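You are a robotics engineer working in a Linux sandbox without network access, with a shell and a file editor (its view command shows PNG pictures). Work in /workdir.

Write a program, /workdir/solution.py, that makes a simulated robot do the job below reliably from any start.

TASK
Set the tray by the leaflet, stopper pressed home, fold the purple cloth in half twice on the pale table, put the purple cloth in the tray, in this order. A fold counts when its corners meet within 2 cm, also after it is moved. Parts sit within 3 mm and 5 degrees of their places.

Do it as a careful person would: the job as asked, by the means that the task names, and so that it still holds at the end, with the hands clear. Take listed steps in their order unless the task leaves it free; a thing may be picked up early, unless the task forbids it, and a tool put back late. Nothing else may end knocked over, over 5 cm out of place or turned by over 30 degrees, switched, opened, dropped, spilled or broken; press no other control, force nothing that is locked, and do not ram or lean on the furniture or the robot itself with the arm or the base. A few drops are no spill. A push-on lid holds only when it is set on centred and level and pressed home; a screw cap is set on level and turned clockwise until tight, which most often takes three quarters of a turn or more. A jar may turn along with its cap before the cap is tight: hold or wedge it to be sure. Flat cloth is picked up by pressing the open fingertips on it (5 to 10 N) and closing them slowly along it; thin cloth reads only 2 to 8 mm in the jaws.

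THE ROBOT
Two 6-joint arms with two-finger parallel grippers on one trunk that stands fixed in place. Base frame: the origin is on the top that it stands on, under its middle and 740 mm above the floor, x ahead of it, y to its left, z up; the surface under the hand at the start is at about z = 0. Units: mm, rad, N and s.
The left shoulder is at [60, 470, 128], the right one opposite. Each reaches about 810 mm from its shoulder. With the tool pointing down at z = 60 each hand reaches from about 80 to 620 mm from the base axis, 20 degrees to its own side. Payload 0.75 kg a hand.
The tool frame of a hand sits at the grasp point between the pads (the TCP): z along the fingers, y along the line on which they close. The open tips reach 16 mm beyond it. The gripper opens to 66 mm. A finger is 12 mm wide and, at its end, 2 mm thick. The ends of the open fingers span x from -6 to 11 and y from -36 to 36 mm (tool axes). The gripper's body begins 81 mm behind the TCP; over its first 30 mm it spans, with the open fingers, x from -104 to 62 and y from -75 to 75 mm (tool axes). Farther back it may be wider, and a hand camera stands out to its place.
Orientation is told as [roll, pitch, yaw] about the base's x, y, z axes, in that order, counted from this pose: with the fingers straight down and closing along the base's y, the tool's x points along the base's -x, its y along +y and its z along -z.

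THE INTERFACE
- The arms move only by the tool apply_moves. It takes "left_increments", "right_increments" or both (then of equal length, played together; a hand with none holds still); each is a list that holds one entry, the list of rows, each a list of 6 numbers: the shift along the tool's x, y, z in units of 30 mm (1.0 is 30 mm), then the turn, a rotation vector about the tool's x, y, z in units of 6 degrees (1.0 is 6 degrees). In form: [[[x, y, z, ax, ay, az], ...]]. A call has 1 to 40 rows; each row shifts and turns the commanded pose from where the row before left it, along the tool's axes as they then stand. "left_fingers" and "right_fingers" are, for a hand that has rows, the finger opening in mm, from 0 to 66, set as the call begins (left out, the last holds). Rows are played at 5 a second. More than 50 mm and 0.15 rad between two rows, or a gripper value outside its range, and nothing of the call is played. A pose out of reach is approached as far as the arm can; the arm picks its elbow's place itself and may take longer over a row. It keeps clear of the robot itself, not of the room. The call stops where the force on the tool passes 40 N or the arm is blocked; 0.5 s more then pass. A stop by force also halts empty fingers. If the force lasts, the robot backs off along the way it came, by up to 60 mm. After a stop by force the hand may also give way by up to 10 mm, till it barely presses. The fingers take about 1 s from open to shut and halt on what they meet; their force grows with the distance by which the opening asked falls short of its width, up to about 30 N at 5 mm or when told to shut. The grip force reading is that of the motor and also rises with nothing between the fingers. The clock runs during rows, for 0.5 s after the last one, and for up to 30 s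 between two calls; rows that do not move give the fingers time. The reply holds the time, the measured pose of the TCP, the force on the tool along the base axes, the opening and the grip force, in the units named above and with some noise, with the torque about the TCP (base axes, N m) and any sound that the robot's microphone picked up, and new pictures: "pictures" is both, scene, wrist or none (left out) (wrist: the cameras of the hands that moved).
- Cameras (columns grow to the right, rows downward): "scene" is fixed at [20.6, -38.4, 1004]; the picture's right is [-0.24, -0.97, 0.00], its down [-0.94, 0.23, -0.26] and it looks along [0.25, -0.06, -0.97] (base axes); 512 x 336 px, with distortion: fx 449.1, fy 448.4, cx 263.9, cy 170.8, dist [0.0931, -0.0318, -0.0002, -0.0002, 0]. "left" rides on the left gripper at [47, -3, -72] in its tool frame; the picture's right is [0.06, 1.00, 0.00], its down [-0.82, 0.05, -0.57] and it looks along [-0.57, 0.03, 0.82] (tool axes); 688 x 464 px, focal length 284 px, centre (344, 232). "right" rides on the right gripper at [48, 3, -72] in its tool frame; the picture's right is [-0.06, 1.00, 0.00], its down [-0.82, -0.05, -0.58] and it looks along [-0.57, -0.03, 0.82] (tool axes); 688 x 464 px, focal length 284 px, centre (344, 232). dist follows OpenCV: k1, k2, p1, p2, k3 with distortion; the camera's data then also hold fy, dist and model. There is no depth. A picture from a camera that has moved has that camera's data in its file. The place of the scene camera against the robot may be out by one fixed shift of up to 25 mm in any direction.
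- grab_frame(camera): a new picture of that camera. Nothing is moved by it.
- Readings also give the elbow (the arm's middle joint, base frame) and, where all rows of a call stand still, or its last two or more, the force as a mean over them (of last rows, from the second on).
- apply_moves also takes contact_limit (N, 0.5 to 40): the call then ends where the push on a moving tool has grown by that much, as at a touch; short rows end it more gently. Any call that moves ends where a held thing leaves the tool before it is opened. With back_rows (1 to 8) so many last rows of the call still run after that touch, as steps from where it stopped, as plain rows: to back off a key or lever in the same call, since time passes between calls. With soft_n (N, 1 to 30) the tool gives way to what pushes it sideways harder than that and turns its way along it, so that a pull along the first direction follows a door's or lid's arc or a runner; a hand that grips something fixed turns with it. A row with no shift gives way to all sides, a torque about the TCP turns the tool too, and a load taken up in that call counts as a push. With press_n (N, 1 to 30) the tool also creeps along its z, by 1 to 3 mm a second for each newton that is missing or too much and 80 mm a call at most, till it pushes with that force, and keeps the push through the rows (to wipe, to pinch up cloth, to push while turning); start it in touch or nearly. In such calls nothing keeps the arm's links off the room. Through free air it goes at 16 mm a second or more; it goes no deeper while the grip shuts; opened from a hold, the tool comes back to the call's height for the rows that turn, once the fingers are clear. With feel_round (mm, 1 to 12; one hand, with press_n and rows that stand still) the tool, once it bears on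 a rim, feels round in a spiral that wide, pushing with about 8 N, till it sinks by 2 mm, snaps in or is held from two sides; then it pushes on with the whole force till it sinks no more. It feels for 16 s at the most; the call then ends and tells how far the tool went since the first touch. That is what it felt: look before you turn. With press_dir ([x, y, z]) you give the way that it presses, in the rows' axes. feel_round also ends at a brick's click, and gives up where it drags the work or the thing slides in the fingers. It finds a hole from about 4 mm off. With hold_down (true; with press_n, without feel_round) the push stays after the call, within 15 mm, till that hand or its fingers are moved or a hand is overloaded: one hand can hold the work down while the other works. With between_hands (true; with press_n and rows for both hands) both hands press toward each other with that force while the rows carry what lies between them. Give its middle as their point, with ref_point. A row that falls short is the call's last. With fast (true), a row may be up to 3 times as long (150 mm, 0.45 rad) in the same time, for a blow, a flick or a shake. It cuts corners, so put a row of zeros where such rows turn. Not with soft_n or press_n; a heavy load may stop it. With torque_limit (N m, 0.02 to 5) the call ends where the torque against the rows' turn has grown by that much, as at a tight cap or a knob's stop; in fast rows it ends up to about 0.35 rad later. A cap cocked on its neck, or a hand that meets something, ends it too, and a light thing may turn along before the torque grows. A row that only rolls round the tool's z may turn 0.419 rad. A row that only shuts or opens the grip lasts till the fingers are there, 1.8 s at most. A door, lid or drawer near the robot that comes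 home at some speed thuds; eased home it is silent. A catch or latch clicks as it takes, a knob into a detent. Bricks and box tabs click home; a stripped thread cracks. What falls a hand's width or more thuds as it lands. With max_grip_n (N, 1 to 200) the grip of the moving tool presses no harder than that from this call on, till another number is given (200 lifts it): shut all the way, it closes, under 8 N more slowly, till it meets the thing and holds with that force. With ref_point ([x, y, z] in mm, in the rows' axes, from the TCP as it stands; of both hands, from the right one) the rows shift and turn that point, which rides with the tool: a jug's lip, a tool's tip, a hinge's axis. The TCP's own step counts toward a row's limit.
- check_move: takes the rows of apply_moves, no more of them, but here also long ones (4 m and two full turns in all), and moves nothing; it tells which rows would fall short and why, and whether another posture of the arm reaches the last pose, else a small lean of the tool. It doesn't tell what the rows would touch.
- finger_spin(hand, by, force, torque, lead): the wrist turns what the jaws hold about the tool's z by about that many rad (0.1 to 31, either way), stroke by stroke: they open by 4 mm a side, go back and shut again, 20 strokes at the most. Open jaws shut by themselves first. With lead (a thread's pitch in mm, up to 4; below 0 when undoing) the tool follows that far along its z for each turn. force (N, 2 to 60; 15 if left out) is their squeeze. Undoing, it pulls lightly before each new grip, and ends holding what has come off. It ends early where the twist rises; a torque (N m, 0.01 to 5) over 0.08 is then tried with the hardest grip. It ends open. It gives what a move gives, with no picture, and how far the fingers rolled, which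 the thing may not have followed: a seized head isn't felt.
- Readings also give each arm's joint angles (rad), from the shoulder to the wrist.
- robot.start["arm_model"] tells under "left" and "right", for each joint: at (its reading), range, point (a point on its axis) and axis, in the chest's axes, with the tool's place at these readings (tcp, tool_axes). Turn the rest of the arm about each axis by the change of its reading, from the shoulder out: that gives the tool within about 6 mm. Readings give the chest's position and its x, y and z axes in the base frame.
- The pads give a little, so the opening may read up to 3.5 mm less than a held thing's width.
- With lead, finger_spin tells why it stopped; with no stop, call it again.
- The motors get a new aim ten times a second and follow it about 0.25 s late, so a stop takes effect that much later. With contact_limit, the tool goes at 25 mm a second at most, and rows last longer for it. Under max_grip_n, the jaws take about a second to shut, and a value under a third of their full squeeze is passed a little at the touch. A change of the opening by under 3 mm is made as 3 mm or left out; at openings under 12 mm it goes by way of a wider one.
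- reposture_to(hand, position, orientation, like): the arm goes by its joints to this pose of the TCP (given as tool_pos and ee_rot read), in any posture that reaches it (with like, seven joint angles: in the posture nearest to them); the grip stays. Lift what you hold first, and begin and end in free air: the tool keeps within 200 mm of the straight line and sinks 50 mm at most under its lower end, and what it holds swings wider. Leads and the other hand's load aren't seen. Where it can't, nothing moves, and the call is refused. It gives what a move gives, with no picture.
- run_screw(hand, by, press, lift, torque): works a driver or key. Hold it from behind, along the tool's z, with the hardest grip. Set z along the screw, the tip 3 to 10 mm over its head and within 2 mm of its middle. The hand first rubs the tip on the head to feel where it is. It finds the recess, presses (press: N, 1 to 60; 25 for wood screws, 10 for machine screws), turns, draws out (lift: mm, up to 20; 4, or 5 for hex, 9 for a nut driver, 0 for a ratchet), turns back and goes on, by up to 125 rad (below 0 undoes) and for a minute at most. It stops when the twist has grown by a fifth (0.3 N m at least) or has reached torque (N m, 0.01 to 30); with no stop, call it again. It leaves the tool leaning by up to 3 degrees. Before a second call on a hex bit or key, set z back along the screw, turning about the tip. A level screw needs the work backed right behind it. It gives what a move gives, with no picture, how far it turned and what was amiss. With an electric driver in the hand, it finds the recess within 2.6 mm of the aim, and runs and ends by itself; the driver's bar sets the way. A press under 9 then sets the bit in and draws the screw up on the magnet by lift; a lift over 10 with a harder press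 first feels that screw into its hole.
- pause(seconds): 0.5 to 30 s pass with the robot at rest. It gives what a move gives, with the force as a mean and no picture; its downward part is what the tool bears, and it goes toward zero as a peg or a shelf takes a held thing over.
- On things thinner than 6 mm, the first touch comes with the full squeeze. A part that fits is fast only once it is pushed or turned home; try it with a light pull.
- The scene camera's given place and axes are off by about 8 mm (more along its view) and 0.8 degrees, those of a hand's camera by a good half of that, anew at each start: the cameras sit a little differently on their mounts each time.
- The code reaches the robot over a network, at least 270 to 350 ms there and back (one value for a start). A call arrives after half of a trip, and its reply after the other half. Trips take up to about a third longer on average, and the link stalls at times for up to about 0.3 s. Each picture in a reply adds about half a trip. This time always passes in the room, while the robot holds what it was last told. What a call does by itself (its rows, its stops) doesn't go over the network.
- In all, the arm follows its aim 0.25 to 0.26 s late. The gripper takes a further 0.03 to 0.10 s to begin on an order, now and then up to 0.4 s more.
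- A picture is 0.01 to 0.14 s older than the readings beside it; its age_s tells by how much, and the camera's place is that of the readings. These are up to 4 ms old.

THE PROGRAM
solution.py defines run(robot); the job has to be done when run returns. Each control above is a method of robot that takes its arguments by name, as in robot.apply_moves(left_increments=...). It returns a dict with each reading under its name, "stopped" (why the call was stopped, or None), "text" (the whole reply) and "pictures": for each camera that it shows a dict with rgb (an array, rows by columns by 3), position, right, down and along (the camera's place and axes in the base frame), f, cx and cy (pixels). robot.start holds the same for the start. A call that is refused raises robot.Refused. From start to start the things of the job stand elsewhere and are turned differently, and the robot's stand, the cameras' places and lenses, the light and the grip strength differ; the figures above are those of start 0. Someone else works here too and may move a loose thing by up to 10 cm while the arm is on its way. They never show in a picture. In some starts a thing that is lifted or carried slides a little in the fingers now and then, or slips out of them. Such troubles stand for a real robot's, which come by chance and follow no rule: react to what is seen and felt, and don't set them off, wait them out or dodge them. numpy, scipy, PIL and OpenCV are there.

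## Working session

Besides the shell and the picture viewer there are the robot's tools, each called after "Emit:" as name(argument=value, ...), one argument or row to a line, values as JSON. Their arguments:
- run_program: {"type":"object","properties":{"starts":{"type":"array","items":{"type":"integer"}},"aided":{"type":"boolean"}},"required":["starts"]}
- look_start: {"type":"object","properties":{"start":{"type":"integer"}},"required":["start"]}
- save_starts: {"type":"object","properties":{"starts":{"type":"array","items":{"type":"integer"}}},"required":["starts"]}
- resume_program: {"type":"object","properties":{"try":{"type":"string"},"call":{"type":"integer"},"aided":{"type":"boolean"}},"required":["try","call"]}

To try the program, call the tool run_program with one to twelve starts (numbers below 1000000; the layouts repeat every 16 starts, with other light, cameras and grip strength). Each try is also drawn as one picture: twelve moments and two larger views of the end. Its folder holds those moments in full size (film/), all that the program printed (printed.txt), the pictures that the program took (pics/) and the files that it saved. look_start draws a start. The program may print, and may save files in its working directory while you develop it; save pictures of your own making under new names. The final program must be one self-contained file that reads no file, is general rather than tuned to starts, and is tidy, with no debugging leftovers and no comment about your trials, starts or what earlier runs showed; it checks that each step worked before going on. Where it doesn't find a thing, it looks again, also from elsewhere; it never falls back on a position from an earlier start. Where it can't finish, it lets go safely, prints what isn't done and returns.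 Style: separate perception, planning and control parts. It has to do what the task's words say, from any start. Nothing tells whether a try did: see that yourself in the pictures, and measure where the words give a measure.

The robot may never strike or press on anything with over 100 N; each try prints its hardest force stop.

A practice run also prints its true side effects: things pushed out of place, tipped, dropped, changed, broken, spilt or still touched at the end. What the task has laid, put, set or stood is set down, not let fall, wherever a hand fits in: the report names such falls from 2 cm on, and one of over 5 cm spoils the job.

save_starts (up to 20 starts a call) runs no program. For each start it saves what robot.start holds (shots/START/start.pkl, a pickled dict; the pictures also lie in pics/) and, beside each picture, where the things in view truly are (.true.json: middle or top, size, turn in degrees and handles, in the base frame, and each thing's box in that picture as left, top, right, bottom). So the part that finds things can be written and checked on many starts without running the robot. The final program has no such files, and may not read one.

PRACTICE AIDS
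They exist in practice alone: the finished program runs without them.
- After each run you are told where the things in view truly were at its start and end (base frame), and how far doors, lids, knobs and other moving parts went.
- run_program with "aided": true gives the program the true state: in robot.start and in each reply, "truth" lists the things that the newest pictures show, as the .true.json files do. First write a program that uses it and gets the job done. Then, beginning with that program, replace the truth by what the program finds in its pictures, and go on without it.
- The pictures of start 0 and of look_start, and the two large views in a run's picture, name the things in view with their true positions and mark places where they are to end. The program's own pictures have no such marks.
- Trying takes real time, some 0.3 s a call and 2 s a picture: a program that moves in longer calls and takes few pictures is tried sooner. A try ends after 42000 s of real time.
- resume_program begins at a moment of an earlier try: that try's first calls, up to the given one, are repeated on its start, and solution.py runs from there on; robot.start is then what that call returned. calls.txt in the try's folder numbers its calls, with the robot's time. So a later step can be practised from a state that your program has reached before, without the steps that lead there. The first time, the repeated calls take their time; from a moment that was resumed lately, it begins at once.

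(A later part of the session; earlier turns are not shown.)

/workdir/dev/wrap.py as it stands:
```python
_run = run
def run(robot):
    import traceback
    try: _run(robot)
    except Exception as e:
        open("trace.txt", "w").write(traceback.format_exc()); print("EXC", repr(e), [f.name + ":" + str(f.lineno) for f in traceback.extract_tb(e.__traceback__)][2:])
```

View /workdir/v/a.png

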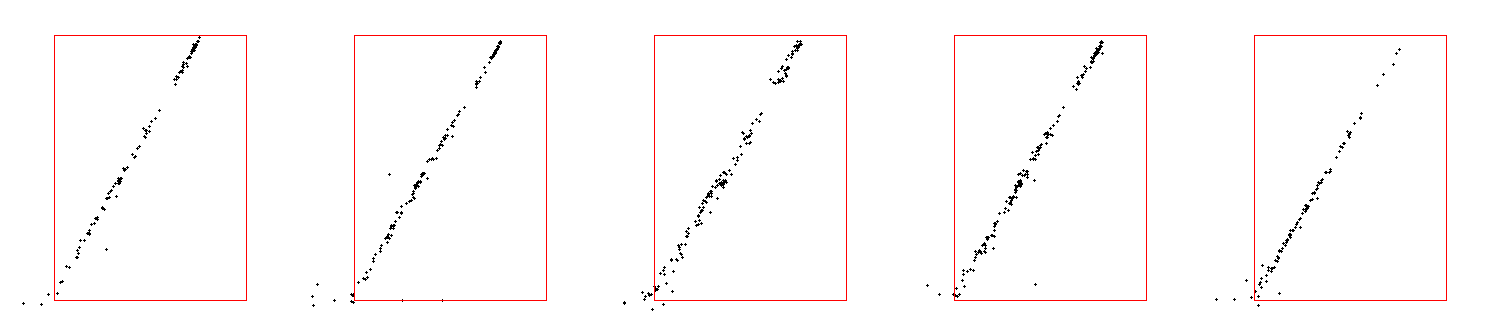

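```bash
cd /workdir && ls && wc -l src/* dev/*.py | tail -60 && cat build.sh && cat src/10_geometry.py
```

```text
__pycache__
build.sh
dev
kin0.py
last.sh
mont.py
pics
runs
shots
solution.py
src
start0
v
   172 src/10_geometry.py
   288 src/20_calibration.py
   302 src/25_parts_seeing.py
    75 src/30_cloth_seeing.py
   204 src/60_control.py
    47 src/85_dev.py
   178 src/86_common.py
   103 dev/ba0.py
    95 dev/ba1.py
    14 dev/c1.py
    15 dev/col.py
    43 dev/collect.py
    29 dev/common.py
    38 dev/e1.py
    14 dev/e10.py
    16 dev/e11.py
    14 dev/e12.py
    10 dev/e12b.py
    16 dev/e13.py
    16 dev/e13b.py
    17 dev/e14.py
     9 dev/e15.py
    17 dev/e2.py
    15 dev/e3.py
     9 dev/e4.py
    17 dev/e5.py
    25 dev/e6.py
     8 dev/e7.py
    18 dev/e8.py
    20 dev/e9.py
    39 dev/k0.py
    51 dev/lib.py
    29 dev/t1.py
    13 dev/t10.py
    10 dev/t11.py
    27 dev/t2.py
    25 dev/t3.py
    13 dev/t4.py
    20 dev/t5.py
    10 dev/t6.py
    12 dev/t7.py
    22 dev/t8.py
     5 dev/t9.py
     6 dev/wrap.py
  2126 total
#!/bin/sh
# usage: build.sh dev/main.py  (dev build)
cd /workdir; cat src/[0-8]*.py "$1" dev/wrap.py > solution.py; python3 -m py_compile solution.py
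import itertools
from dataclasses import dataclass, field
from functools import cached_property

import cv2
import numpy as np
from scipy import ndimage
from scipy.optimize import least_squares
from scipy.spatial.transform import Rotation

HANDS = ("left", "right")
UP = np.array([0.0, 0.0, 1.0])
TOOL_DOWN = np.diag([-1.0, 1.0, -1.0])


class Unfinished(Exception):
    """A step could not be done, even after looking and trying again."""


# =============================================================================
# Geometry and kinematics
# =============================================================================

def unit(v):
    v = np.asarray(v, float)
    return v / np.maximum(np.linalg.norm(v, axis=-1, keepdims=True), 1e-9)


def dist(a, b):
    return float(np.linalg.norm(np.subtract(a, b)))


def at(xy, z):
    return np.array([xy[0], xy[1], z], float)


def heading(v):
    return float(np.arctan2(v[1], v[0]))


def along(angle):
    return np.stack([np.cos(angle), np.sin(angle)], -1)


def angle_between(a, b):
    return float(np.arccos(np.clip(unit(a) @ unit(b), -1, 1)))


def lattice(*axes):
    return np.stack(np.meshgrid(*axes, indexing="ij"), -1).reshape(-1, len(axes))


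def at_level(points, z):
    return np.concatenate([points, np.full(np.shape(points)[:-1] + (1,), z)], -1)


def wrap(angle, period=2 * np.pi):
    return (angle + period / 2) % period - period / 2


def turn(vector):
    return cv2.Rodrigues(np.asarray(vector, float))[0]


def turn_vector(matrix):
    return Rotation.from_matrix(matrix).as_rotvec()


def swing(a, b):
    """The smallest turn that takes direction a to direction b."""
    axis = np.cross(a, b)
    if np.linalg.norm(axis) < 1e-6:
        axis = np.cross(a, [0.6, 0.8, 0.0])
    return turn(unit(axis) * angle_between(a, b))


def skew(v):
    half = np.zeros(v.shape[:-1] + (3, 3))
    half[..., 0, 1], half[..., 0, 2], half[..., 1, 2] = -v[..., 2], v[..., 1], -v[..., 0]
    return half - np.swapaxes(half, -1, -2)


def hand_axes(yaw, lean=0.0, toward=None):
    """Tool axes with the fingers down, their tips swung by `lean` toward a heading."""
    toward = yaw if toward is None else toward
    return turn(lean * at(along(toward - np.pi / 2), 0)) @ turn(yaw * UP) @ TOOL_DOWN


@dataclass
class Pose:
    p: np.ndarray
    R: np.ndarray

    def __matmul__(self, other):
        return Pose(self.p + self.R @ other.p, self.R @ other.R)

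    def inverse(self):
        return Pose(-self.R.T @ self.p, self.R.T)

    def apply(self, points):
        return np.asarray(points, float) @ self.R.T + self.p

    def shifted(self, offset):
        return Pose(self.p + offset, self.R)

    @property
    def yaw(self):
        return heading(self.R[:, 1]) - np.pi / 2


class Chain:
    """Kinematics of one arm, built from the robot's own description of it."""

    JOINTS = [0, 1, 3, 4, 5, 6]

    def __init__(self, model, chest):
        readings = np.array(model["at"])[self.JOINTS]
        axes = unit(np.array(model["axis"])[self.JOINTS])
        points = np.array(model["point"])[self.JOINTS] + chest
        frame, self.axes, self.points = Pose(np.zeros(3), np.eye(3)), [], []
        for reading, axis, point in zip(readings, axes, points):
            self.axes.append(np.round(frame.R @ axis))
            self.points.append(frame.apply(point))
            frame = frame @ self._hinge(axis, point, -reading)
        self.tcp = frame.apply(np.array(model["tcp"]) + chest)
        self.signs = np.sum(self.axes, axis=1)
        self.limits = np.array(model["range"])[self.JOINTS]
        self.shoulder = self.points[1]

    @staticmethod
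    def _hinge(axis, point, angle):
        rotation = turn(axis * angle)
        return Pose(point - rotation @ point, rotation)

    def links(self, q):
        """The tool's pose, and the axis and a point of each joint."""
        frame, axes, points = Pose(np.zeros(3), np.eye(3)), [], []
        for angle, axis, point in zip(q, self.axes, self.points):
            axes.append(frame.R @ axis)
            points.append(frame.apply(point))
            frame = frame @ self._hinge(axis, point, angle)
        return Pose(frame.apply(self.tcp), frame.R), np.array(axes), np.array(points)

    def forward(self, q):
        return self.links(q)[0]

    def inverse(self, pose):
        """Joint angles with the elbow up, or None if the arm is too short."""
        shoulder, elbow, wrist = self.points[1], self.points[2], self.points[4]
        goal = pose.p - pose.R[:, 2] * (self.tcp[2] - wrist[2]) - shoulder
        upper, fore = elbow - shoulder, wrist - elbow
        a, b = np.linalg.norm(upper), np.linalg.norm(fore)
        cosine = (goal @ goal - a * a - b * b) / (2 * a * b)
        if abs(cosine) > 1:
            return None
        bend, kink = np.arccos(cosine), np.arctan2(upper[0], upper[2])
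        swing = heading(goal)
        pitch = (np.arctan2(np.hypot(*goal[:2]), goal[2]) - kink
                 - np.arctan2(b * np.sin(bend), a + b * cosine))
        rest = (turn(swing * UP) @ turn([0, pitch + bend + kink, 0])).T @ pose.R
        return self.signs * [swing, pitch, bend + kink, np.arctan2(rest[1, 2], rest[0, 2]),
                             np.arccos(np.clip(rest[2, 2], -1, 1)),
                             np.arctan2(rest[2, 1], -rest[2, 0])]

    def margin(self, q):
        """How far a posture is from joint limits and singularities, in rad."""
        if q is None:
            return -1.0
        return min((q - self.limits[:, 0]).min(), (self.limits[:, 1] - q).min(),
                   q[2] - 0.36, q[4] - 0.2)
```

```bash
cd /workdir && cat src/20_calibration.py
```

```text
# =============================================================================
# Perception: pictures and self-calibration
# =============================================================================

TIPS = np.array([3.0, 0.0, 16.0])       # the point between the finger tips, in tool axes
FULL_OPEN = 66.0


@dataclass
class View:
    """A hand camera's picture with the calibrated poses of camera and tool."""
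    hand: str
    rgb: np.ndarray
    f: float
    centre: np.ndarray
    camera: Pose
    tool: Pose
    q: np.ndarray
    opening: float

    def project(self, points):
        local = self.camera.inverse().apply(points)
        return local[..., :2] / np.maximum(local[..., 2:], 1e-3) * self.f + self.centre

    def rays(self, pixels):
        flat = (np.asarray(pixels, float) - self.centre) / self.f
        return unit(np.concatenate([flat, np.ones_like(flat[..., :1])], -1) @ self.camera.R.T)

    def on_level(self, pixels, z):
        rays = self.rays(pixels)
        return self.camera.p + rays * (z - self.camera.p[2]) / np.minimum(rays[..., 2:], -1e-3)

    @cached_property
    def clear(self):
        """Mask of the pixels that the hand's own fingers do not cover."""
        mask = np.ones(self.rgb.shape[:2], np.uint8)
        outline = np.array([(11, -2, 17), (-4, -2, 18), (-36, -3, -60), (-36, 70, -60),
                            (17, 70, -33), (17, 30, -29)], float) + (0, self.opening / 2, 0)
        for side in (-1, 1):
            pixels = self.project(self.tool.apply(outline * (1, side, 1)))
            cv2.fillPoly(mask, [pixels.astype(np.int32)], 0)
        return mask > 0

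    @cached_property
    def tints(self):
        """Log ratios of red and of blue to green, and the brightness, for each pixel."""
        smooth = cv2.GaussianBlur(self.rgb.astype(np.float32), (0, 0), 0.7) + 4
        red, green, blue = np.moveaxis(smooth, -1, 0)
        return np.log(red / green), np.log(blue / green), smooth.max(-1)

    @cached_property
    def edges(self):
        """For each pixel, the colour gradient's products xx, xy and yy."""
        image = cv2.GaussianBlur(np.log(self.rgb.astype(np.float32) + 25), (0, 0), 0.7)
        image = 2 * image - image.mean(-1, keepdims=True)
        dx, dy = cv2.Sobel(image, -1, 1, 0) / 8, cv2.Sobel(image, -1, 0, 1) / 8
        return np.dstack([(dx * dx).sum(-1), (dx * dy).sum(-1), (dy * dy).sum(-1)])

    def value_at(self, image, points):
        """The image's values where the points appear, and how much each of them counts."""
        pixels = self.project(points)
        nearness = (200 / np.maximum(np.linalg.norm(points - self.camera.p, axis=-1), 170)) ** 2
        return sample(image, pixels), (sample(self.clear, pixels) > 0.99) * nearness


def sample(image, pixels):
    """The image's values at sub-pixel places, given as an array of any shape; 0 outside it."""
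    flat = np.clip(pixels, -9, 9999).astype(np.float32).reshape(-1, 2)
    rows = np.pad(flat, ((0, 1024 - len(flat) % 1024), (0, 0))).reshape(-1, 1024, 2)
    values = cv2.remap(image.astype(np.float32, copy=False), rows, None, cv2.INTER_LINEAR)
    return values.reshape(-1, *image.shape[2:])[:len(flat)].reshape(
        pixels.shape[:-1] + image.shape[2:])


def vote(views, images, points):
    """The mean of the images' values at points in space, over the views that show them."""
    total, weights = 0.0, 0.0
    for view, image in zip(views, images):
        value, weight = view.value_at(image, points)
        total, weights = total + value * weight, weights + weight
    return total / (weights + 0.05)


def climb(score, start, steps, rounds=5):
    """Pattern search for the maximum of a score that rates many rows of unknowns at once."""
    best, moves = np.array(start, float), lattice(*[[0, -1, 1] if s else [0] for s in steps]) * steps
    for _ in range(rounds):
        for _ in range(8):
            scores = score(best + moves)
            best = best + moves[np.argmax(scores)]
            if not np.argmax(scores):
                break
        moves = moves / 2
    return best, float(scores.max())


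def mount_from_fingers(views, mount):
    """Shifts a camera's mount until the open fingers' edges lie where its pictures show them."""
    edges = sum((view.edges[..., 0] + view.edges[..., 2]) ** 0.35 for view in views)
    lines = [((-2.2, 16), (8.2, 16)), ((-2.2, 16), (-5.8, -4)), ((8.4, 16), (14.9, -4)),
             ((3.8, -5), (0.2, -21)), ((3.8, -5), (8.0, -21))]
    flat = np.concatenate([np.linspace(a, b, 8) for a, b in lines])
    points = np.concatenate([np.insert(flat, 1, side * views[0].opening / 2, axis=1)
                             for side in (-1, 1)])

    def score(shifts, image=edges):
        local = (points - mount.p - shifts[:, None]) @ mount.R
        return sample(image, local[..., :2] / local[..., 2:] * views[0].f + views[0].centre).mean(1)

    shifts = lattice(*[np.arange(-15.0, 15.1, 1.0)] * 3)
    start = shifts[np.argmax(score(shifts, cv2.GaussianBlur(edges, (0, 0), 1.5)))]
    return mount.shifted(climb(score, start, [0.4] * 3, 4)[0])


def nearest_to_rays(origins, rays, groups, count):
    """For each group of rays, the point that is closest to all of them."""
    across = np.eye(3) - rays[:, :, None] * rays[:, None, :]
    normal, rhs = np.tile(1e-6 * np.eye(3), (count, 1, 1)), np.zeros((count, 3))
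    np.add.at(normal, groups, across)
    np.add.at(rhs, groups, np.einsum("nij,nj->ni", across, origins))
    return np.linalg.solve(normal, rhs[..., None])[..., 0]


def find_features(view):
    grey = cv2.cvtColor(view.rgb, cv2.COLOR_RGB2GRAY)
    grey = (255 * (grey / 255.0) ** 0.6).astype(np.uint8)
    sift = cv2.SIFT_create(1500, 3, 0.012, 12, 1.6, True)
    points, codes = sift.detectAndCompute(grey, view.clear.astype(np.uint8))
    if codes is None:
        return np.zeros((0, 2)), np.zeros(0), np.zeros((0, 128), np.float32)
    return (np.array([k.pt for k in points]), np.array([k.size for k in points]),
            np.sqrt(codes / codes.sum(1, keepdims=True)))


def match_features(view_a, features_a, view_b, features_b):
    """Index pairs of the features that two views share."""
    (pixels_a, _, codes_a), (pixels_b, _, codes_b) = features_a, features_b
    if min(len(codes_a), len(codes_b)) < 10:
        return []
    gaps = np.sqrt(np.maximum(2 - 2 * codes_a @ codes_b.T, 0))
    i, j = np.arange(len(gaps)), gaps.argmin(1)
    best, second = np.partition(gaps, 1, axis=1)[:, :2].T
    baseline = unit(view_b.camera.p - view_a.camera.p)
    coplanar = np.abs(np.cross(view_a.rays(pixels_a), view_b.rays(pixels_b[j])) @ baseline) < 0.15
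    keep = (gaps.argmin(0)[j] == i) & (best < 0.78 * second) & (best < 0.5) & coplanar
    i, j = i[keep], j[keep]
    if len(i) < 10:
        return []
    _, inliers = cv2.findEssentialMat((pixels_a[i] - view_a.centre) / view_a.f,
                                      (pixels_b[j] - view_b.centre) / view_b.f,
                                      np.eye(3), cv2.RANSAC, 0.999, 1.2 / view_a.f)
    if inliers is None or inliers.sum() < 10:
        return []
    return np.c_[i, j][inliers.ravel() > 0]


def feature_tracks(views):
    """Sightings of scene points seen in three or more views: view, point, pixel, noise."""
    features = [find_features(view) for view in views]
    parent = {}

    def root(node):
        while parent.setdefault(node, node) != node:
            node = parent[node]
        return node

    for a, b in itertools.combinations(range(len(views)), 2):
        for i, j in match_features(views[a], features[a], views[b], features[b]):
            parent[root((a, i))] = root((b, j))
    tracks = {}
    for node in list(parent):
        tracks.setdefault(root(node), []).append(node)
    rows, count = [], 0
    for track in tracks.values():
        seen_in = [a for a, _ in track]
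        track = [(a, i) for a, i in track if seen_in.count(a) == 1]
        if len(track) >= 3:
            rows += [(a, count, *features[a][0][i], features[a][1][i]) for a, i in track]
            count += 1
    rows = np.array(rows).reshape(-1, 5)
    return (rows[:, 0].astype(int), rows[:, 1].astype(int), rows[:, 2:4],
            np.hypot(0.4, 0.07 * rows[:, 4]))


class Calibration:
    """Bundle adjustment of both arms' joint offsets and camera mounts.

    Per hand the unknowns are six joint offsets, then the camera's shift and its turn about the
    finger tips; each view has a small pose error of its own besides.
    """

    HAND_SPREAD = [0.03, 0.015, 0.015, 0.06, 0.03, 0.03, 0.3, 0.3, 0.4, 0.008, 0.008, 0.008]
    VIEW_SPREAD = [0.3, 0.3, 0.3, 0.001, 0.001, 0.001]

    def __init__(self, views, chains, mounts):
        self.views, self.chains = views, chains
        self.mounts = {hand: mount_from_fingers([v for v in views if v.hand == hand], mounts[hand])
                       for hand in HANDS}
        self.view_of, self.point_of, self.pixels, self.noise = feature_tracks(views)
        self.weights = 1 / np.array(self.HAND_SPREAD * 2 + self.VIEW_SPREAD * len(views)) ** 2
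        self.unknowns = np.zeros(len(self.weights))
        self.points = self.errors = self.doubt = None

    def result(self, hand):
        """The joint offsets of an arm and its camera's pose on the tool."""
        own = self.unknowns[12 * HANDS.index(hand):][:12]
        return own[:6].copy(), Pose(TIPS + own[6:9], turn(own[9:])) @ self.mounts[hand].shifted(-TIPS)

    def _cameras(self):
        """Each view's camera, and how its shift and turn depend on the unknowns."""
        places, axes, slope = [], [], np.zeros((6 * len(self.views), len(self.unknowns)))
        for k, view in enumerate(self.views):
            offsets, mount = self.result(view.hand)
            tool, joint_axes, joint_points = self.chains[view.hand].links(view.q + offsets)
            camera, own = tool @ mount, slice(24 + 6 * k, 30 + 6 * k)
            places.append(camera.p + self.unknowns[own][:3])
            axes.append(turn(self.unknowns[own][3:]) @ camera.R)
            block = slope[6 * k:6 * k + 6, 12 * HANDS.index(view.hand):]
            block[:3, :6] = np.cross(joint_axes, camera.p - joint_points).T
            block[3:, :6] = joint_axes.T
            block[:3, 6:9] = block[3:, 9:12] = tool.R
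            block[:3, 9:12] = skew(tool.apply(TIPS) - camera.p) @ tool.R
            slope[6 * k:6 * k + 6, own] = np.eye(6)
        return np.array(places), np.array(axes), slope

    def _step(self, tolerance):
        """One robust Gauss-Newton step, with the scene points eliminated."""
        places, axes, slope = self._cameras()
        v, p, n, m = self.view_of, self.point_of, len(self.views), len(self.points)
        f = np.array([view.f for view in self.views])[v, None]
        centre = np.array([view.centre for view in self.views])[v]
        reach = self.points[p] - places[v]
        local = np.einsum("nji,nj->ni", axes[v], reach)
        depth = np.maximum(local[:, 2:], 20)
        error = (local[:, :2] / depth * f + centre - self.pixels) / self.noise[:, None]
        self.errors = np.linalg.norm(error, axis=1)
        trust = (local[:, 2] > 20) / np.sqrt(1 + (self.errors / tolerance) ** 2)
        lens = np.concatenate([np.tile(np.eye(2), (len(v), 1, 1)),
                               -(local[:, :2] / depth)[:, :, None]], 2) * (f / depth)[:, :, None]
        by_point = lens @ np.swapaxes(axes[v], 1, 2) * (trust / self.noise)[:, None, None]
        by_camera = np.concatenate([-by_point, by_point @ skew(reach)], 2)
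        error = error * trust[:, None]

        point_normal, point_pull = np.tile(1e-4 * np.eye(3), (m, 1, 1)), np.zeros((m, 3))
        np.add.at(point_normal, p, np.swapaxes(by_point, 1, 2) @ by_point)
        np.add.at(point_pull, p, np.einsum("nij,ni->nj", by_point, error))
        camera_normal, camera_pull = np.zeros((n, 6, n, 6)), np.zeros((n, 6))
        np.add.at(camera_normal, (v, slice(None), v), np.swapaxes(by_camera, 1, 2) @ by_camera)
        np.add.at(camera_pull, v, np.einsum("nij,ni->nj", by_camera, error))
        link = np.zeros((m, n, 6, 3))
        link[p, v] = np.swapaxes(by_camera, 1, 2) @ by_point
        link, inverse = link.reshape(m, 6 * n, 3), np.linalg.inv(point_normal)
        scaled = (link @ inverse).transpose(1, 0, 2).reshape(6 * n, -1)
        link = link.transpose(1, 0, 2).reshape(6 * n, -1)

        normal = slope.T @ (camera_normal.reshape(6 * n, -1) - scaled @ link.T) @ slope
        normal += np.diag(self.weights)
        pull = slope.T @ (camera_pull.ravel() - scaled @ point_pull.ravel())
        step = -np.linalg.solve(normal, pull + self.weights * self.unknowns)
        self.unknowns += step
        self.points -= np.einsum("nij,nj->ni", inverse,
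                                 point_pull + (slope @ step @ link).reshape(m, 3))
        self.doubt = np.sqrt(np.diag(np.linalg.inv(normal))[:24]).reshape(2, 12)

    def _keep(self, good):
        good &= np.bincount(self.point_of[good], minlength=len(self.points))[self.point_of] >= 3
        kept, self.point_of = np.unique(self.point_of[good], return_inverse=True)
        self.view_of, self.pixels, self.noise = (self.view_of[good], self.pixels[good],
                                                 self.noise[good])
        self.points = self.points[kept]

    def solve(self):
        """Returns whether the pictures fix both arms well enough."""
        if len(self.view_of) < 300:
            return False
        places, axes, _ = self._cameras()
        rays = np.array([axes[k] @ np.append((pixel - self.views[k].centre) / self.views[k].f, 1)
                         for k, pixel in zip(self.view_of, self.pixels)])
        self.points = nearest_to_rays(places[self.view_of], unit(rays), self.point_of,
                                      self.point_of.max() + 1)
        for k in range(20):
            self._step(max(1.5, 30 * 0.75 ** k))
        self._keep(self.errors < 3.5)
        for _ in range(6):
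            self._step(1.5)
        return bool(self.doubt[:, 3].max() < 0.005 and self.doubt[:, 4].max() < 0.006)
```

```bash
cd /workdir && cat src/25_parts_seeing.py src/30_cloth_seeing.py
```

```text
# =============================================================================
# Perception: the round parts, the tray, the board and the leaflet
# =============================================================================

TABLE_AREA = (70.0, 540.0, -600.0, 440.0)       # x from, x to, y from, y to
BOARD_TOP = TRAY_FLOOR = 8.0


def ramp(value, low, high):
    return np.clip((value - low) / (high - low), 0, 1)


def tealness(view):
    return ramp(view.tints[0], -0.05, -0.25) * ramp(view.tints[2], 20, 40)


def whiteness(view):
    red, blue, light = view.tints
    tint = np.hypot(red - 0.02, blue + 0.02)
    return ramp(tint, 0.22, 0.08) * ramp(light, 50, 110)


def corkness(view):
    red, blue, light = view.tints
    warmth = np.log(light * (1 - np.exp(np.minimum(blue - red, 0))) + 15)
    return ramp(warmth - cv2.blur(warmth, (91, 91)), -0.15, 0.25) * ramp(red, 0.05, 0.15)


def brassness(view):
    return ramp(view.tints[1], -0.35, -0.7)


@dataclass(frozen=True, eq=False)
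class Shape:
    """A body of revolution: its outline and its sharp edges as (height, radius)."""
    name: str
    profile: tuple
    circles: tuple
    likeness: object
    side_tilt: float = np.pi / 2        # tilt of the axis when it lies on its side

    @property
    def height(self):
        return self.profile[-1][0]

    @property
    def radius(self):
        return max(r for _, r in self.profile)

    def radius_at(self, heights):
        return np.interp(heights, *np.transpose(self.profile), left=-1, right=-1)

    def edge_points(self, eye):
        """The points and tangents of all edges that show from `eye`, in the shape's own axes."""
        angles = np.linspace(0, 2 * np.pi, 32, endpoint=False)
        points = [at_level(r * along(angles), h) for h, r in self.circles]
        tangents = [at_level(along(angles + np.pi / 2), 0)] * len(self.circles)
        h = np.arange(1.5, self.height, 3.0)
        r, slope = self.radius_at(h), self.radius_at(h + 0.5) - self.radius_at(h - 0.5)
        cosine = (r + slope * (eye[2] - h)) / max(np.hypot(*eye[:2]), 1e-3)
        shows = np.abs(cosine) < 0.98
        for side in (-1, 1):
            outward = along(heading(eye) + side * np.arccos(cosine[shows]))
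            points.append(np.c_[outward * r[shows, None], h[shows]])
            tangents.append(at_level(outward * slope[shows, None], 1))
        points, tangents = np.concatenate(points), unit(np.concatenate(tangents))
        sight = points + np.array([2, 5, 9, 14, 20, 28, 40])[:, None, None] * unit(eye - points)
        hidden = np.hypot(sight[..., 0], sight[..., 1]) < self.radius_at(sight[..., 2]) - 0.4
        return points[~hidden.any(0)], tangents[~hidden.any(0)]


FLASK = Shape("flask", ((0, 17), (2, 18), (46, 18), (52, 16.5), (57, 13), (59, 10.5), (72, 10.5)),
              ((0.5, 17.5), (72, 10.5), (72, 6.7)), tealness)
STOPPER = Shape("stopper", ((0, 6), (10, 6.5), (10.1, 12.5), (21, 12.5), (22, 11.5)),
                ((0, 6), (10.1, 12.5), (21.3, 12.4)), corkness)
BOWL = Shape("bowl", ((0, 22), (7, 22), (12, 25.5), (22, 28), (42, 29)),
             ((0, 22), (42, 29.1), (42, 26.3)), whiteness, 1.45)
SMALL_RING = Shape("small ring", ((0, 22.4), (10, 22.4)), ((10, 22.4), (10, 19.0)), brassness)
LARGE_RING = Shape("large ring", ((0, 26.3), (7, 26.3)), ((7, 26.3), (7, 23.0)), brassness)


@dataclass
class Part:
    """A shape at a place; `support` tells how well the pictures bear that out (0 to 1)."""
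    shape: Shape
    centre: np.ndarray
    axis: np.ndarray = field(default_factory=UP.copy)
    support: float = 0.0

    @classmethod
    def resting(cls, shape, xy, level, axis=UP):
        part = cls(shape, at(xy, 0), np.array(axis, float))
        return part.moved(Pose(UP * (level - part.surface()[:, 2].min()), np.eye(3)))

    def point(self, height):
        return self.centre + (height - self.shape.height / 2) * self.axis

    @property
    def foot(self):
        return self.point(0)

    @property
    def top(self):
        return self.point(self.shape.height)

    @property
    def tilt(self):
        return angle_between(self.axis, UP)

    @property
    def frame(self):
        return Pose(self.foot, swing(UP, self.axis))

    def moved(self, pose):
        return Part(self.shape, pose.apply(self.centre), pose.R @ self.axis, self.support)

    def surface(self):
        angles = np.linspace(0, 2 * np.pi, 12, endpoint=False)
        return self.frame.apply(np.concatenate([at_level(r * along(angles), h)
                                                for h, r in self.shape.profile]))

    def distance(self, points):
        """Roughly how far points are from the part's surface."""
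        local = self.frame.inverse().apply(points)
        height = np.clip(local[..., 2], 0, self.shape.height)
        aside = np.hypot(local[..., 0], local[..., 1]) - self.shape.radius_at(height)
        beyond = np.abs(local[..., 2] - height)
        return np.where(aside > 0, np.hypot(aside, beyond), np.where(beyond > 0, beyond, aside))


def nearest_views(views, point, count=4):
    weights = np.array([view.value_at(view.clear, point[None])[1][0] for view in views])
    return [views[k] for k in np.argsort(-weights)[:count] if weights[k] > 0]


def edge_rater(views, part, blur=0.0):
    """A function that rates small moves (shift and turn) of a part by the edges in the views."""
    frame, sightings = part.frame, []
    for view in views:
        points, tangents = part.shape.edge_points(frame.inverse().apply(view.camera.p))
        points, tangents = frame.apply(points), tangents @ frame.R.T
        weights = view.value_at(view.clear, points)[1]
        tx, ty = unit(view.project(points + tangents) - view.project(points)).T
        edges = cv2.GaussianBlur(view.edges, (0, 0), blur) if blur else view.edges
        sightings.append((view, edges, points, np.c_[ty * ty, -2 * tx * ty, tx * tx], weights))
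    total = sum(sighting[-1].sum() for sighting in sightings) + 5

    def rate(moves):
        score = np.zeros(len(moves))
        for view, edges, points, across, weights in sightings:
            moved = points + moves[:, None, :3] + np.cross(moves[:, None, 3:], points - part.centre)
            strength = np.sqrt(np.maximum((sample(edges, view.project(moved)) * across).sum(-1), 0))
            score += strength / (strength + 0.08) @ weights
        return score / total

    return rate


def fit_part(views, part, freedom, reach=2.0):
    """Fits a part to the views' edges. It may move along the rows of `freedom` (shift, turn)."""
    for blur, step in ((1.5, reach / 2), (0.0, 0.4)):
        rate = edge_rater(views, part, blur)
        amounts, support = climb(lambda rows: rate(rows @ freedom), np.zeros(len(freedom)),
                                 [step] * len(freedom), 3)
        move = amounts @ freedom
        part = Part(part.shape, part.centre + move[:3], turn(move[3:]) @ part.axis, support)
    return part


def free_moves(part):
    """All five ways in which a round part can move, each scaled to about 1 mm."""
    return np.vstack([np.eye(6)[:3], np.c_[np.zeros((2, 3)), part.frame.R[:, :2].T / 28]])


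LEVEL_MOVES = np.eye(6)[:2]


def best_shift(views, part, reach):
    """The part, shifted sideways to where the edges fit it best."""
    steps = np.arange(-reach, reach + 0.1, 2.0)
    moves = np.pad(lattice(steps, steps), ((0, 0), (0, 4)))
    scores = edge_rater(views, part, 1.0 if reach > 8 else 0.0)(moves)
    return Part(part.shape, part.centre + moves[np.argmax(scores), :3], part.axis, scores.max())


def colour_spots(views, shape, area, allowed, count):
    """The places in an area where the views agree best on the shape's colour."""
    xs, ys = np.arange(area[0], area[1], 5.0), np.arange(area[2], area[3], 5.0)
    images = [shape.likeness(view) for view in views]
    best = np.zeros((len(xs), len(ys)))
    for z in (shape.radius, shape.height - 4, shape.height + 6):
        points = at_level(lattice(xs, ys), z)
        votes = (vote(views, images, points) * allowed(points)).reshape(best.shape)
        size = shape.radius / 5
        best = np.maximum(best, cv2.GaussianBlur(votes, (0, 0), 0.45 * size)
                          - cv2.GaussianBlur(votes, (0, 0), 1.8 * size))
    peaks = np.argwhere((best == ndimage.maximum_filter(best, 7)) & (best > max(0.07, best.max() / 2)))
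    return [np.array([xs[i], ys[j]]) for i, j in sorted(peaks, key=lambda p: -best[tuple(p)])[:count]]


def colour_match(views, part):
    inside = np.array([part.point(h) for h in np.linspace(0.3, 0.85, 6) * part.shape.height])
    return float(vote(views, [part.shape.likeness(view) for view in views], inside).mean())


def find_part(views, shape, area=TABLE_AREA, allowed=lambda points: 1.0):
    """The best place and attitude of a part in an area, standing, lying or upside down."""
    found = []
    for spot in colour_spots(views, shape, area, allowed, 4):
        near = nearest_views(views, at(spot, shape.radius))
        lying = [at(np.sin(shape.side_tilt) * along(a), np.cos(shape.side_tilt))
                 for a in np.linspace(0, 2 * np.pi, 20, endpoint=False)]
        guesses = [best_shift(near, Part.resting(shape, spot, level, axis), 10 + shape.height / 6)
                   for axis, levels in [(UP, (0, 4, 9)), (-UP, (0, 8))] + [(a, (2,)) for a in lying]
                   for level in levels]
        guesses.sort(key=lambda part: -part.support)
        upright = next(part for part in guesses if part.tilt < 0.1)
        for guess in [upright] + [part for part in guesses[:3] if part is not upright]:
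            part = fit_part(near, guess, free_moves(guess), 3.0)
            part.support *= ramp(colour_match(near, part), 0.0, 0.4)
            found.append(part)
    return max(found, key=lambda part: part.support * (1.1 if part.tilt < 0.4 else 1), default=None)


@dataclass
class Slab:
    """A flat rectangular thing on the table."""
    size: tuple
    centre: np.ndarray
    yaw: float
    support: float = 0.0

    def point(self, u, v):
        return self.centre + u * along(self.yaw) + v * along(self.yaw + np.pi / 2)

    def local(self, points):
        return (points[..., :2] - self.centre) @ along(self.yaw + np.array([0, np.pi / 2])).T

    def aside(self, points):
        """The distance of points from the slab, seen from above; negative within it."""
        beyond = np.abs(self.local(points)) - np.array(self.size[:2]) / 2
        return np.linalg.norm(np.maximum(beyond, 0), axis=-1) + np.minimum(beyond.max(-1), 0)

    def distance(self, points):
        aside, above = self.aside(points), points[..., 2] - self.size[2]
        return np.where((aside > 0) & (above > 0), np.hypot(aside, above), np.maximum(aside, above))


def find_slab(views, size, centre, reach, yaws):
    """A rectangle of dark wood on the pale table, near `centre`."""
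    half = np.array(size[:2]) / 2
    normals = np.repeat([(1, 0), (-1, 0), (0, 1), (0, -1)], 8, axis=0)
    border = (normals + normals[:, ::-1] * np.tile(np.linspace(-0.9, 0.9, 8), 4)[:, None]) * half
    xs, ys = (np.arange(c - reach - 200, c + reach + 200, 2.0) for c in centre)
    darkness = [2 * view.tints[0] - np.log(view.tints[2]) for view in views]
    grid = at_level(lattice(xs, ys), 0.8 * size[2])
    steps = []
    for view, image in zip(views, darkness):
        value, weight = view.value_at(image, grid)
        steps.append(np.dstack([value, weight]).reshape(len(xs), len(ys), 2))

    def score(rows, gap):
        cos, sin = np.cos(rows[:, 2, None]), np.sin(rows[:, 2, None])
        total, weights = 0.0, 3.0
        pairs = [np.stack([rows[:, 1, None] + sin * u + cos * v - ys[0],
                           rows[:, 0, None] + cos * u - sin * v - xs[0]], -1) / 2
                 for u, v in ((border - gap * normals).T, (border + gap * normals).T)]
        for image in steps:
            inside, outside = sample(image, pairs[0]), sample(image, pairs[1])
            weight = np.minimum(inside[..., 1], outside[..., 1])
            total += (np.tanh((inside[..., 0] - outside[..., 0]) / 0.4) * weight).sum(1)
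            weights += weight.sum(1)
        return total / weights

    shifts = np.arange(-reach, reach + 1, 10.0)
    rows = lattice(centre[0] + shifts, centre[1] + shifts, yaws)
    best = rows[np.argmax(score(rows, 12))]
    for gap in (7, 3):
        best, support = climb(lambda rows: score(rows, gap), best, [gap / 2, gap / 2, gap / 300], 3)
    return Slab(size, best[:2], best[2], support)


@dataclass
class Leaflet:
    """The face of the leaflet's stand, taken as a leaning wall without ends."""
    foot: float
    slant: float
    SLOPE = 0.36

    @classmethod
    def through(cls, points):
        points = points[(points[:, 2] > 15) & (points[:, 2] < 270) & (np.abs(points[:, 1]) < 330)]
        rows = lattice(np.arange(420.0, 600.0, 2.0), np.arange(-0.25, 0.25, 0.01))
        gaps = (points[:, 0] - cls.SLOPE * points[:, 2]) - rows[:, :1] - rows[:, 1:] * points[:, 1]
        votes = np.exp(-(gaps / 4) ** 2).sum(1)
        return cls(*rows[np.argmax(votes)]) if votes.max() > 12 else None

    def distance(self, points):
        face = self.foot + self.slant * np.clip(points[..., 1], -300, 250) + self.SLOPE * points[..., 2]
        return (face - points[..., 0]) / np.hypot(1, self.SLOPE)


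# =============================================================================
# Perception: the cloth
# =============================================================================

def grown(mask, radius):
    return ndimage.distance_transform_edt(~mask) <= radius if mask.any() else mask


def cloth_pixels(view):
    """Masks of the purple cloth with its white stripes, and of bare wood."""
    red, blue, light = view.tints
    clear = view.clear
    purple = ndimage.binary_opening((blue > 0.24) & (red > -0.12) & (light > 45) & clear,
                                    iterations=2)
    cloth = grown(purple, 12) & (blue > 0.0) & (red > -0.15) & clear
    cloth = ndimage.binary_propagation(purple, mask=ndimage.binary_opening(cloth))
    return cloth, clear & ~cloth & (blue < -0.04) & (red > 0.04) & (light > 50)


class TopView:
    """The cloth's outline on the table at one pixel per mm, carved from several views."""

    CORNER, SIZE = np.array([0.0, -520.0]), (600, 940)

    def __init__(self, views, level=1.5):
        grid = np.stack([*np.meshgrid(*map(np.arange, self.SIZE), indexing="ij")], -1) + self.CORNER
        grid = np.concatenate([grid, np.full(self.SIZE + (1,), level)], -1)
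        cloth, bare = np.zeros(self.SIZE, np.float32), np.zeros(self.SIZE, np.float32)
        self.rgb, sharpest = np.zeros(self.SIZE + (3,), np.uint8), np.zeros(self.SIZE)
        for view in views:
            pixels = view.project(grid).astype(np.float32)
            masks = np.dstack([*cloth_pixels(view), view.clear]).astype(np.float32)
            masks = cv2.remap(masks, pixels, None, cv2.INTER_LINEAR)
            weight = (view.camera.p[2] / np.sum((grid - view.camera.p) ** 2, -1) * 300) ** 2
            cloth += weight * masks[..., 0]
            bare += weight * masks[..., 1]
            better = weight * (masks[..., 2] > 0.99) > sharpest
            self.rgb[better] = cv2.remap(view.rgb, pixels, None, cv2.INTER_LINEAR)[better]
            sharpest[better] = weight[better]
        self.bare = bare > 0.6 * cloth + 1e-3
        self.cloth = self._largest(ndimage.binary_opening((cloth > 0.01) & ~self.bare))
        self.depth = ndimage.distance_transform_edt(self.cloth)
        contours = cv2.findContours(self.cloth.astype(np.uint8), cv2.RETR_EXTERNAL,
                                    cv2.CHAIN_APPROX_NONE)[0]
        self.outline = (max(contours, key=len)[:, 0, ::-1] + self.CORNER if contours
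                        else np.zeros((0, 2)))

    @staticmethod
    def _largest(mask):
        labels, count = ndimage.label(mask)
        if not count:
            return mask
        return ndimage.binary_fill_holes(labels == np.argmax(np.bincount(labels.ravel())[1:]) + 1)

    def sample(self, image, points):
        return ndimage.map_coordinates(image, (np.asarray(points, float) - self.CORNER).T, order=1)

    def tip(self, direction):
        """The outline's farthest point in a direction."""
        reach = self.outline @ unit(direction)
        return self.outline[reach > reach.max() - 1.0].mean(0)

    def inward(self, point, radius=40):
        """The heading from a point of the outline into the cloth."""
        spots = np.argwhere(self.cloth) + self.CORNER - point
        return heading(spots[np.linalg.norm(spots, axis=1) < radius].mean(0))

    def pinch_spot(self, target, yaw, span, margin=5.0):
        """The place nearest to `target` where both open finger tips bear on cloth, or None."""
        offsets = np.mgrid[-50:51, -50:51].reshape(2, -1).T
        spots = target + offsets[np.argsort(np.linalg.norm(offsets, axis=1))]
        for aside in (-1, 0, 1):
            foot = aside * (span / 2 + 1) * along(yaw + np.pi / 2)
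            spots = spots[self.sample(self.depth, spots + foot) >= margin]
        return spots[0] if len(spots) else None
```

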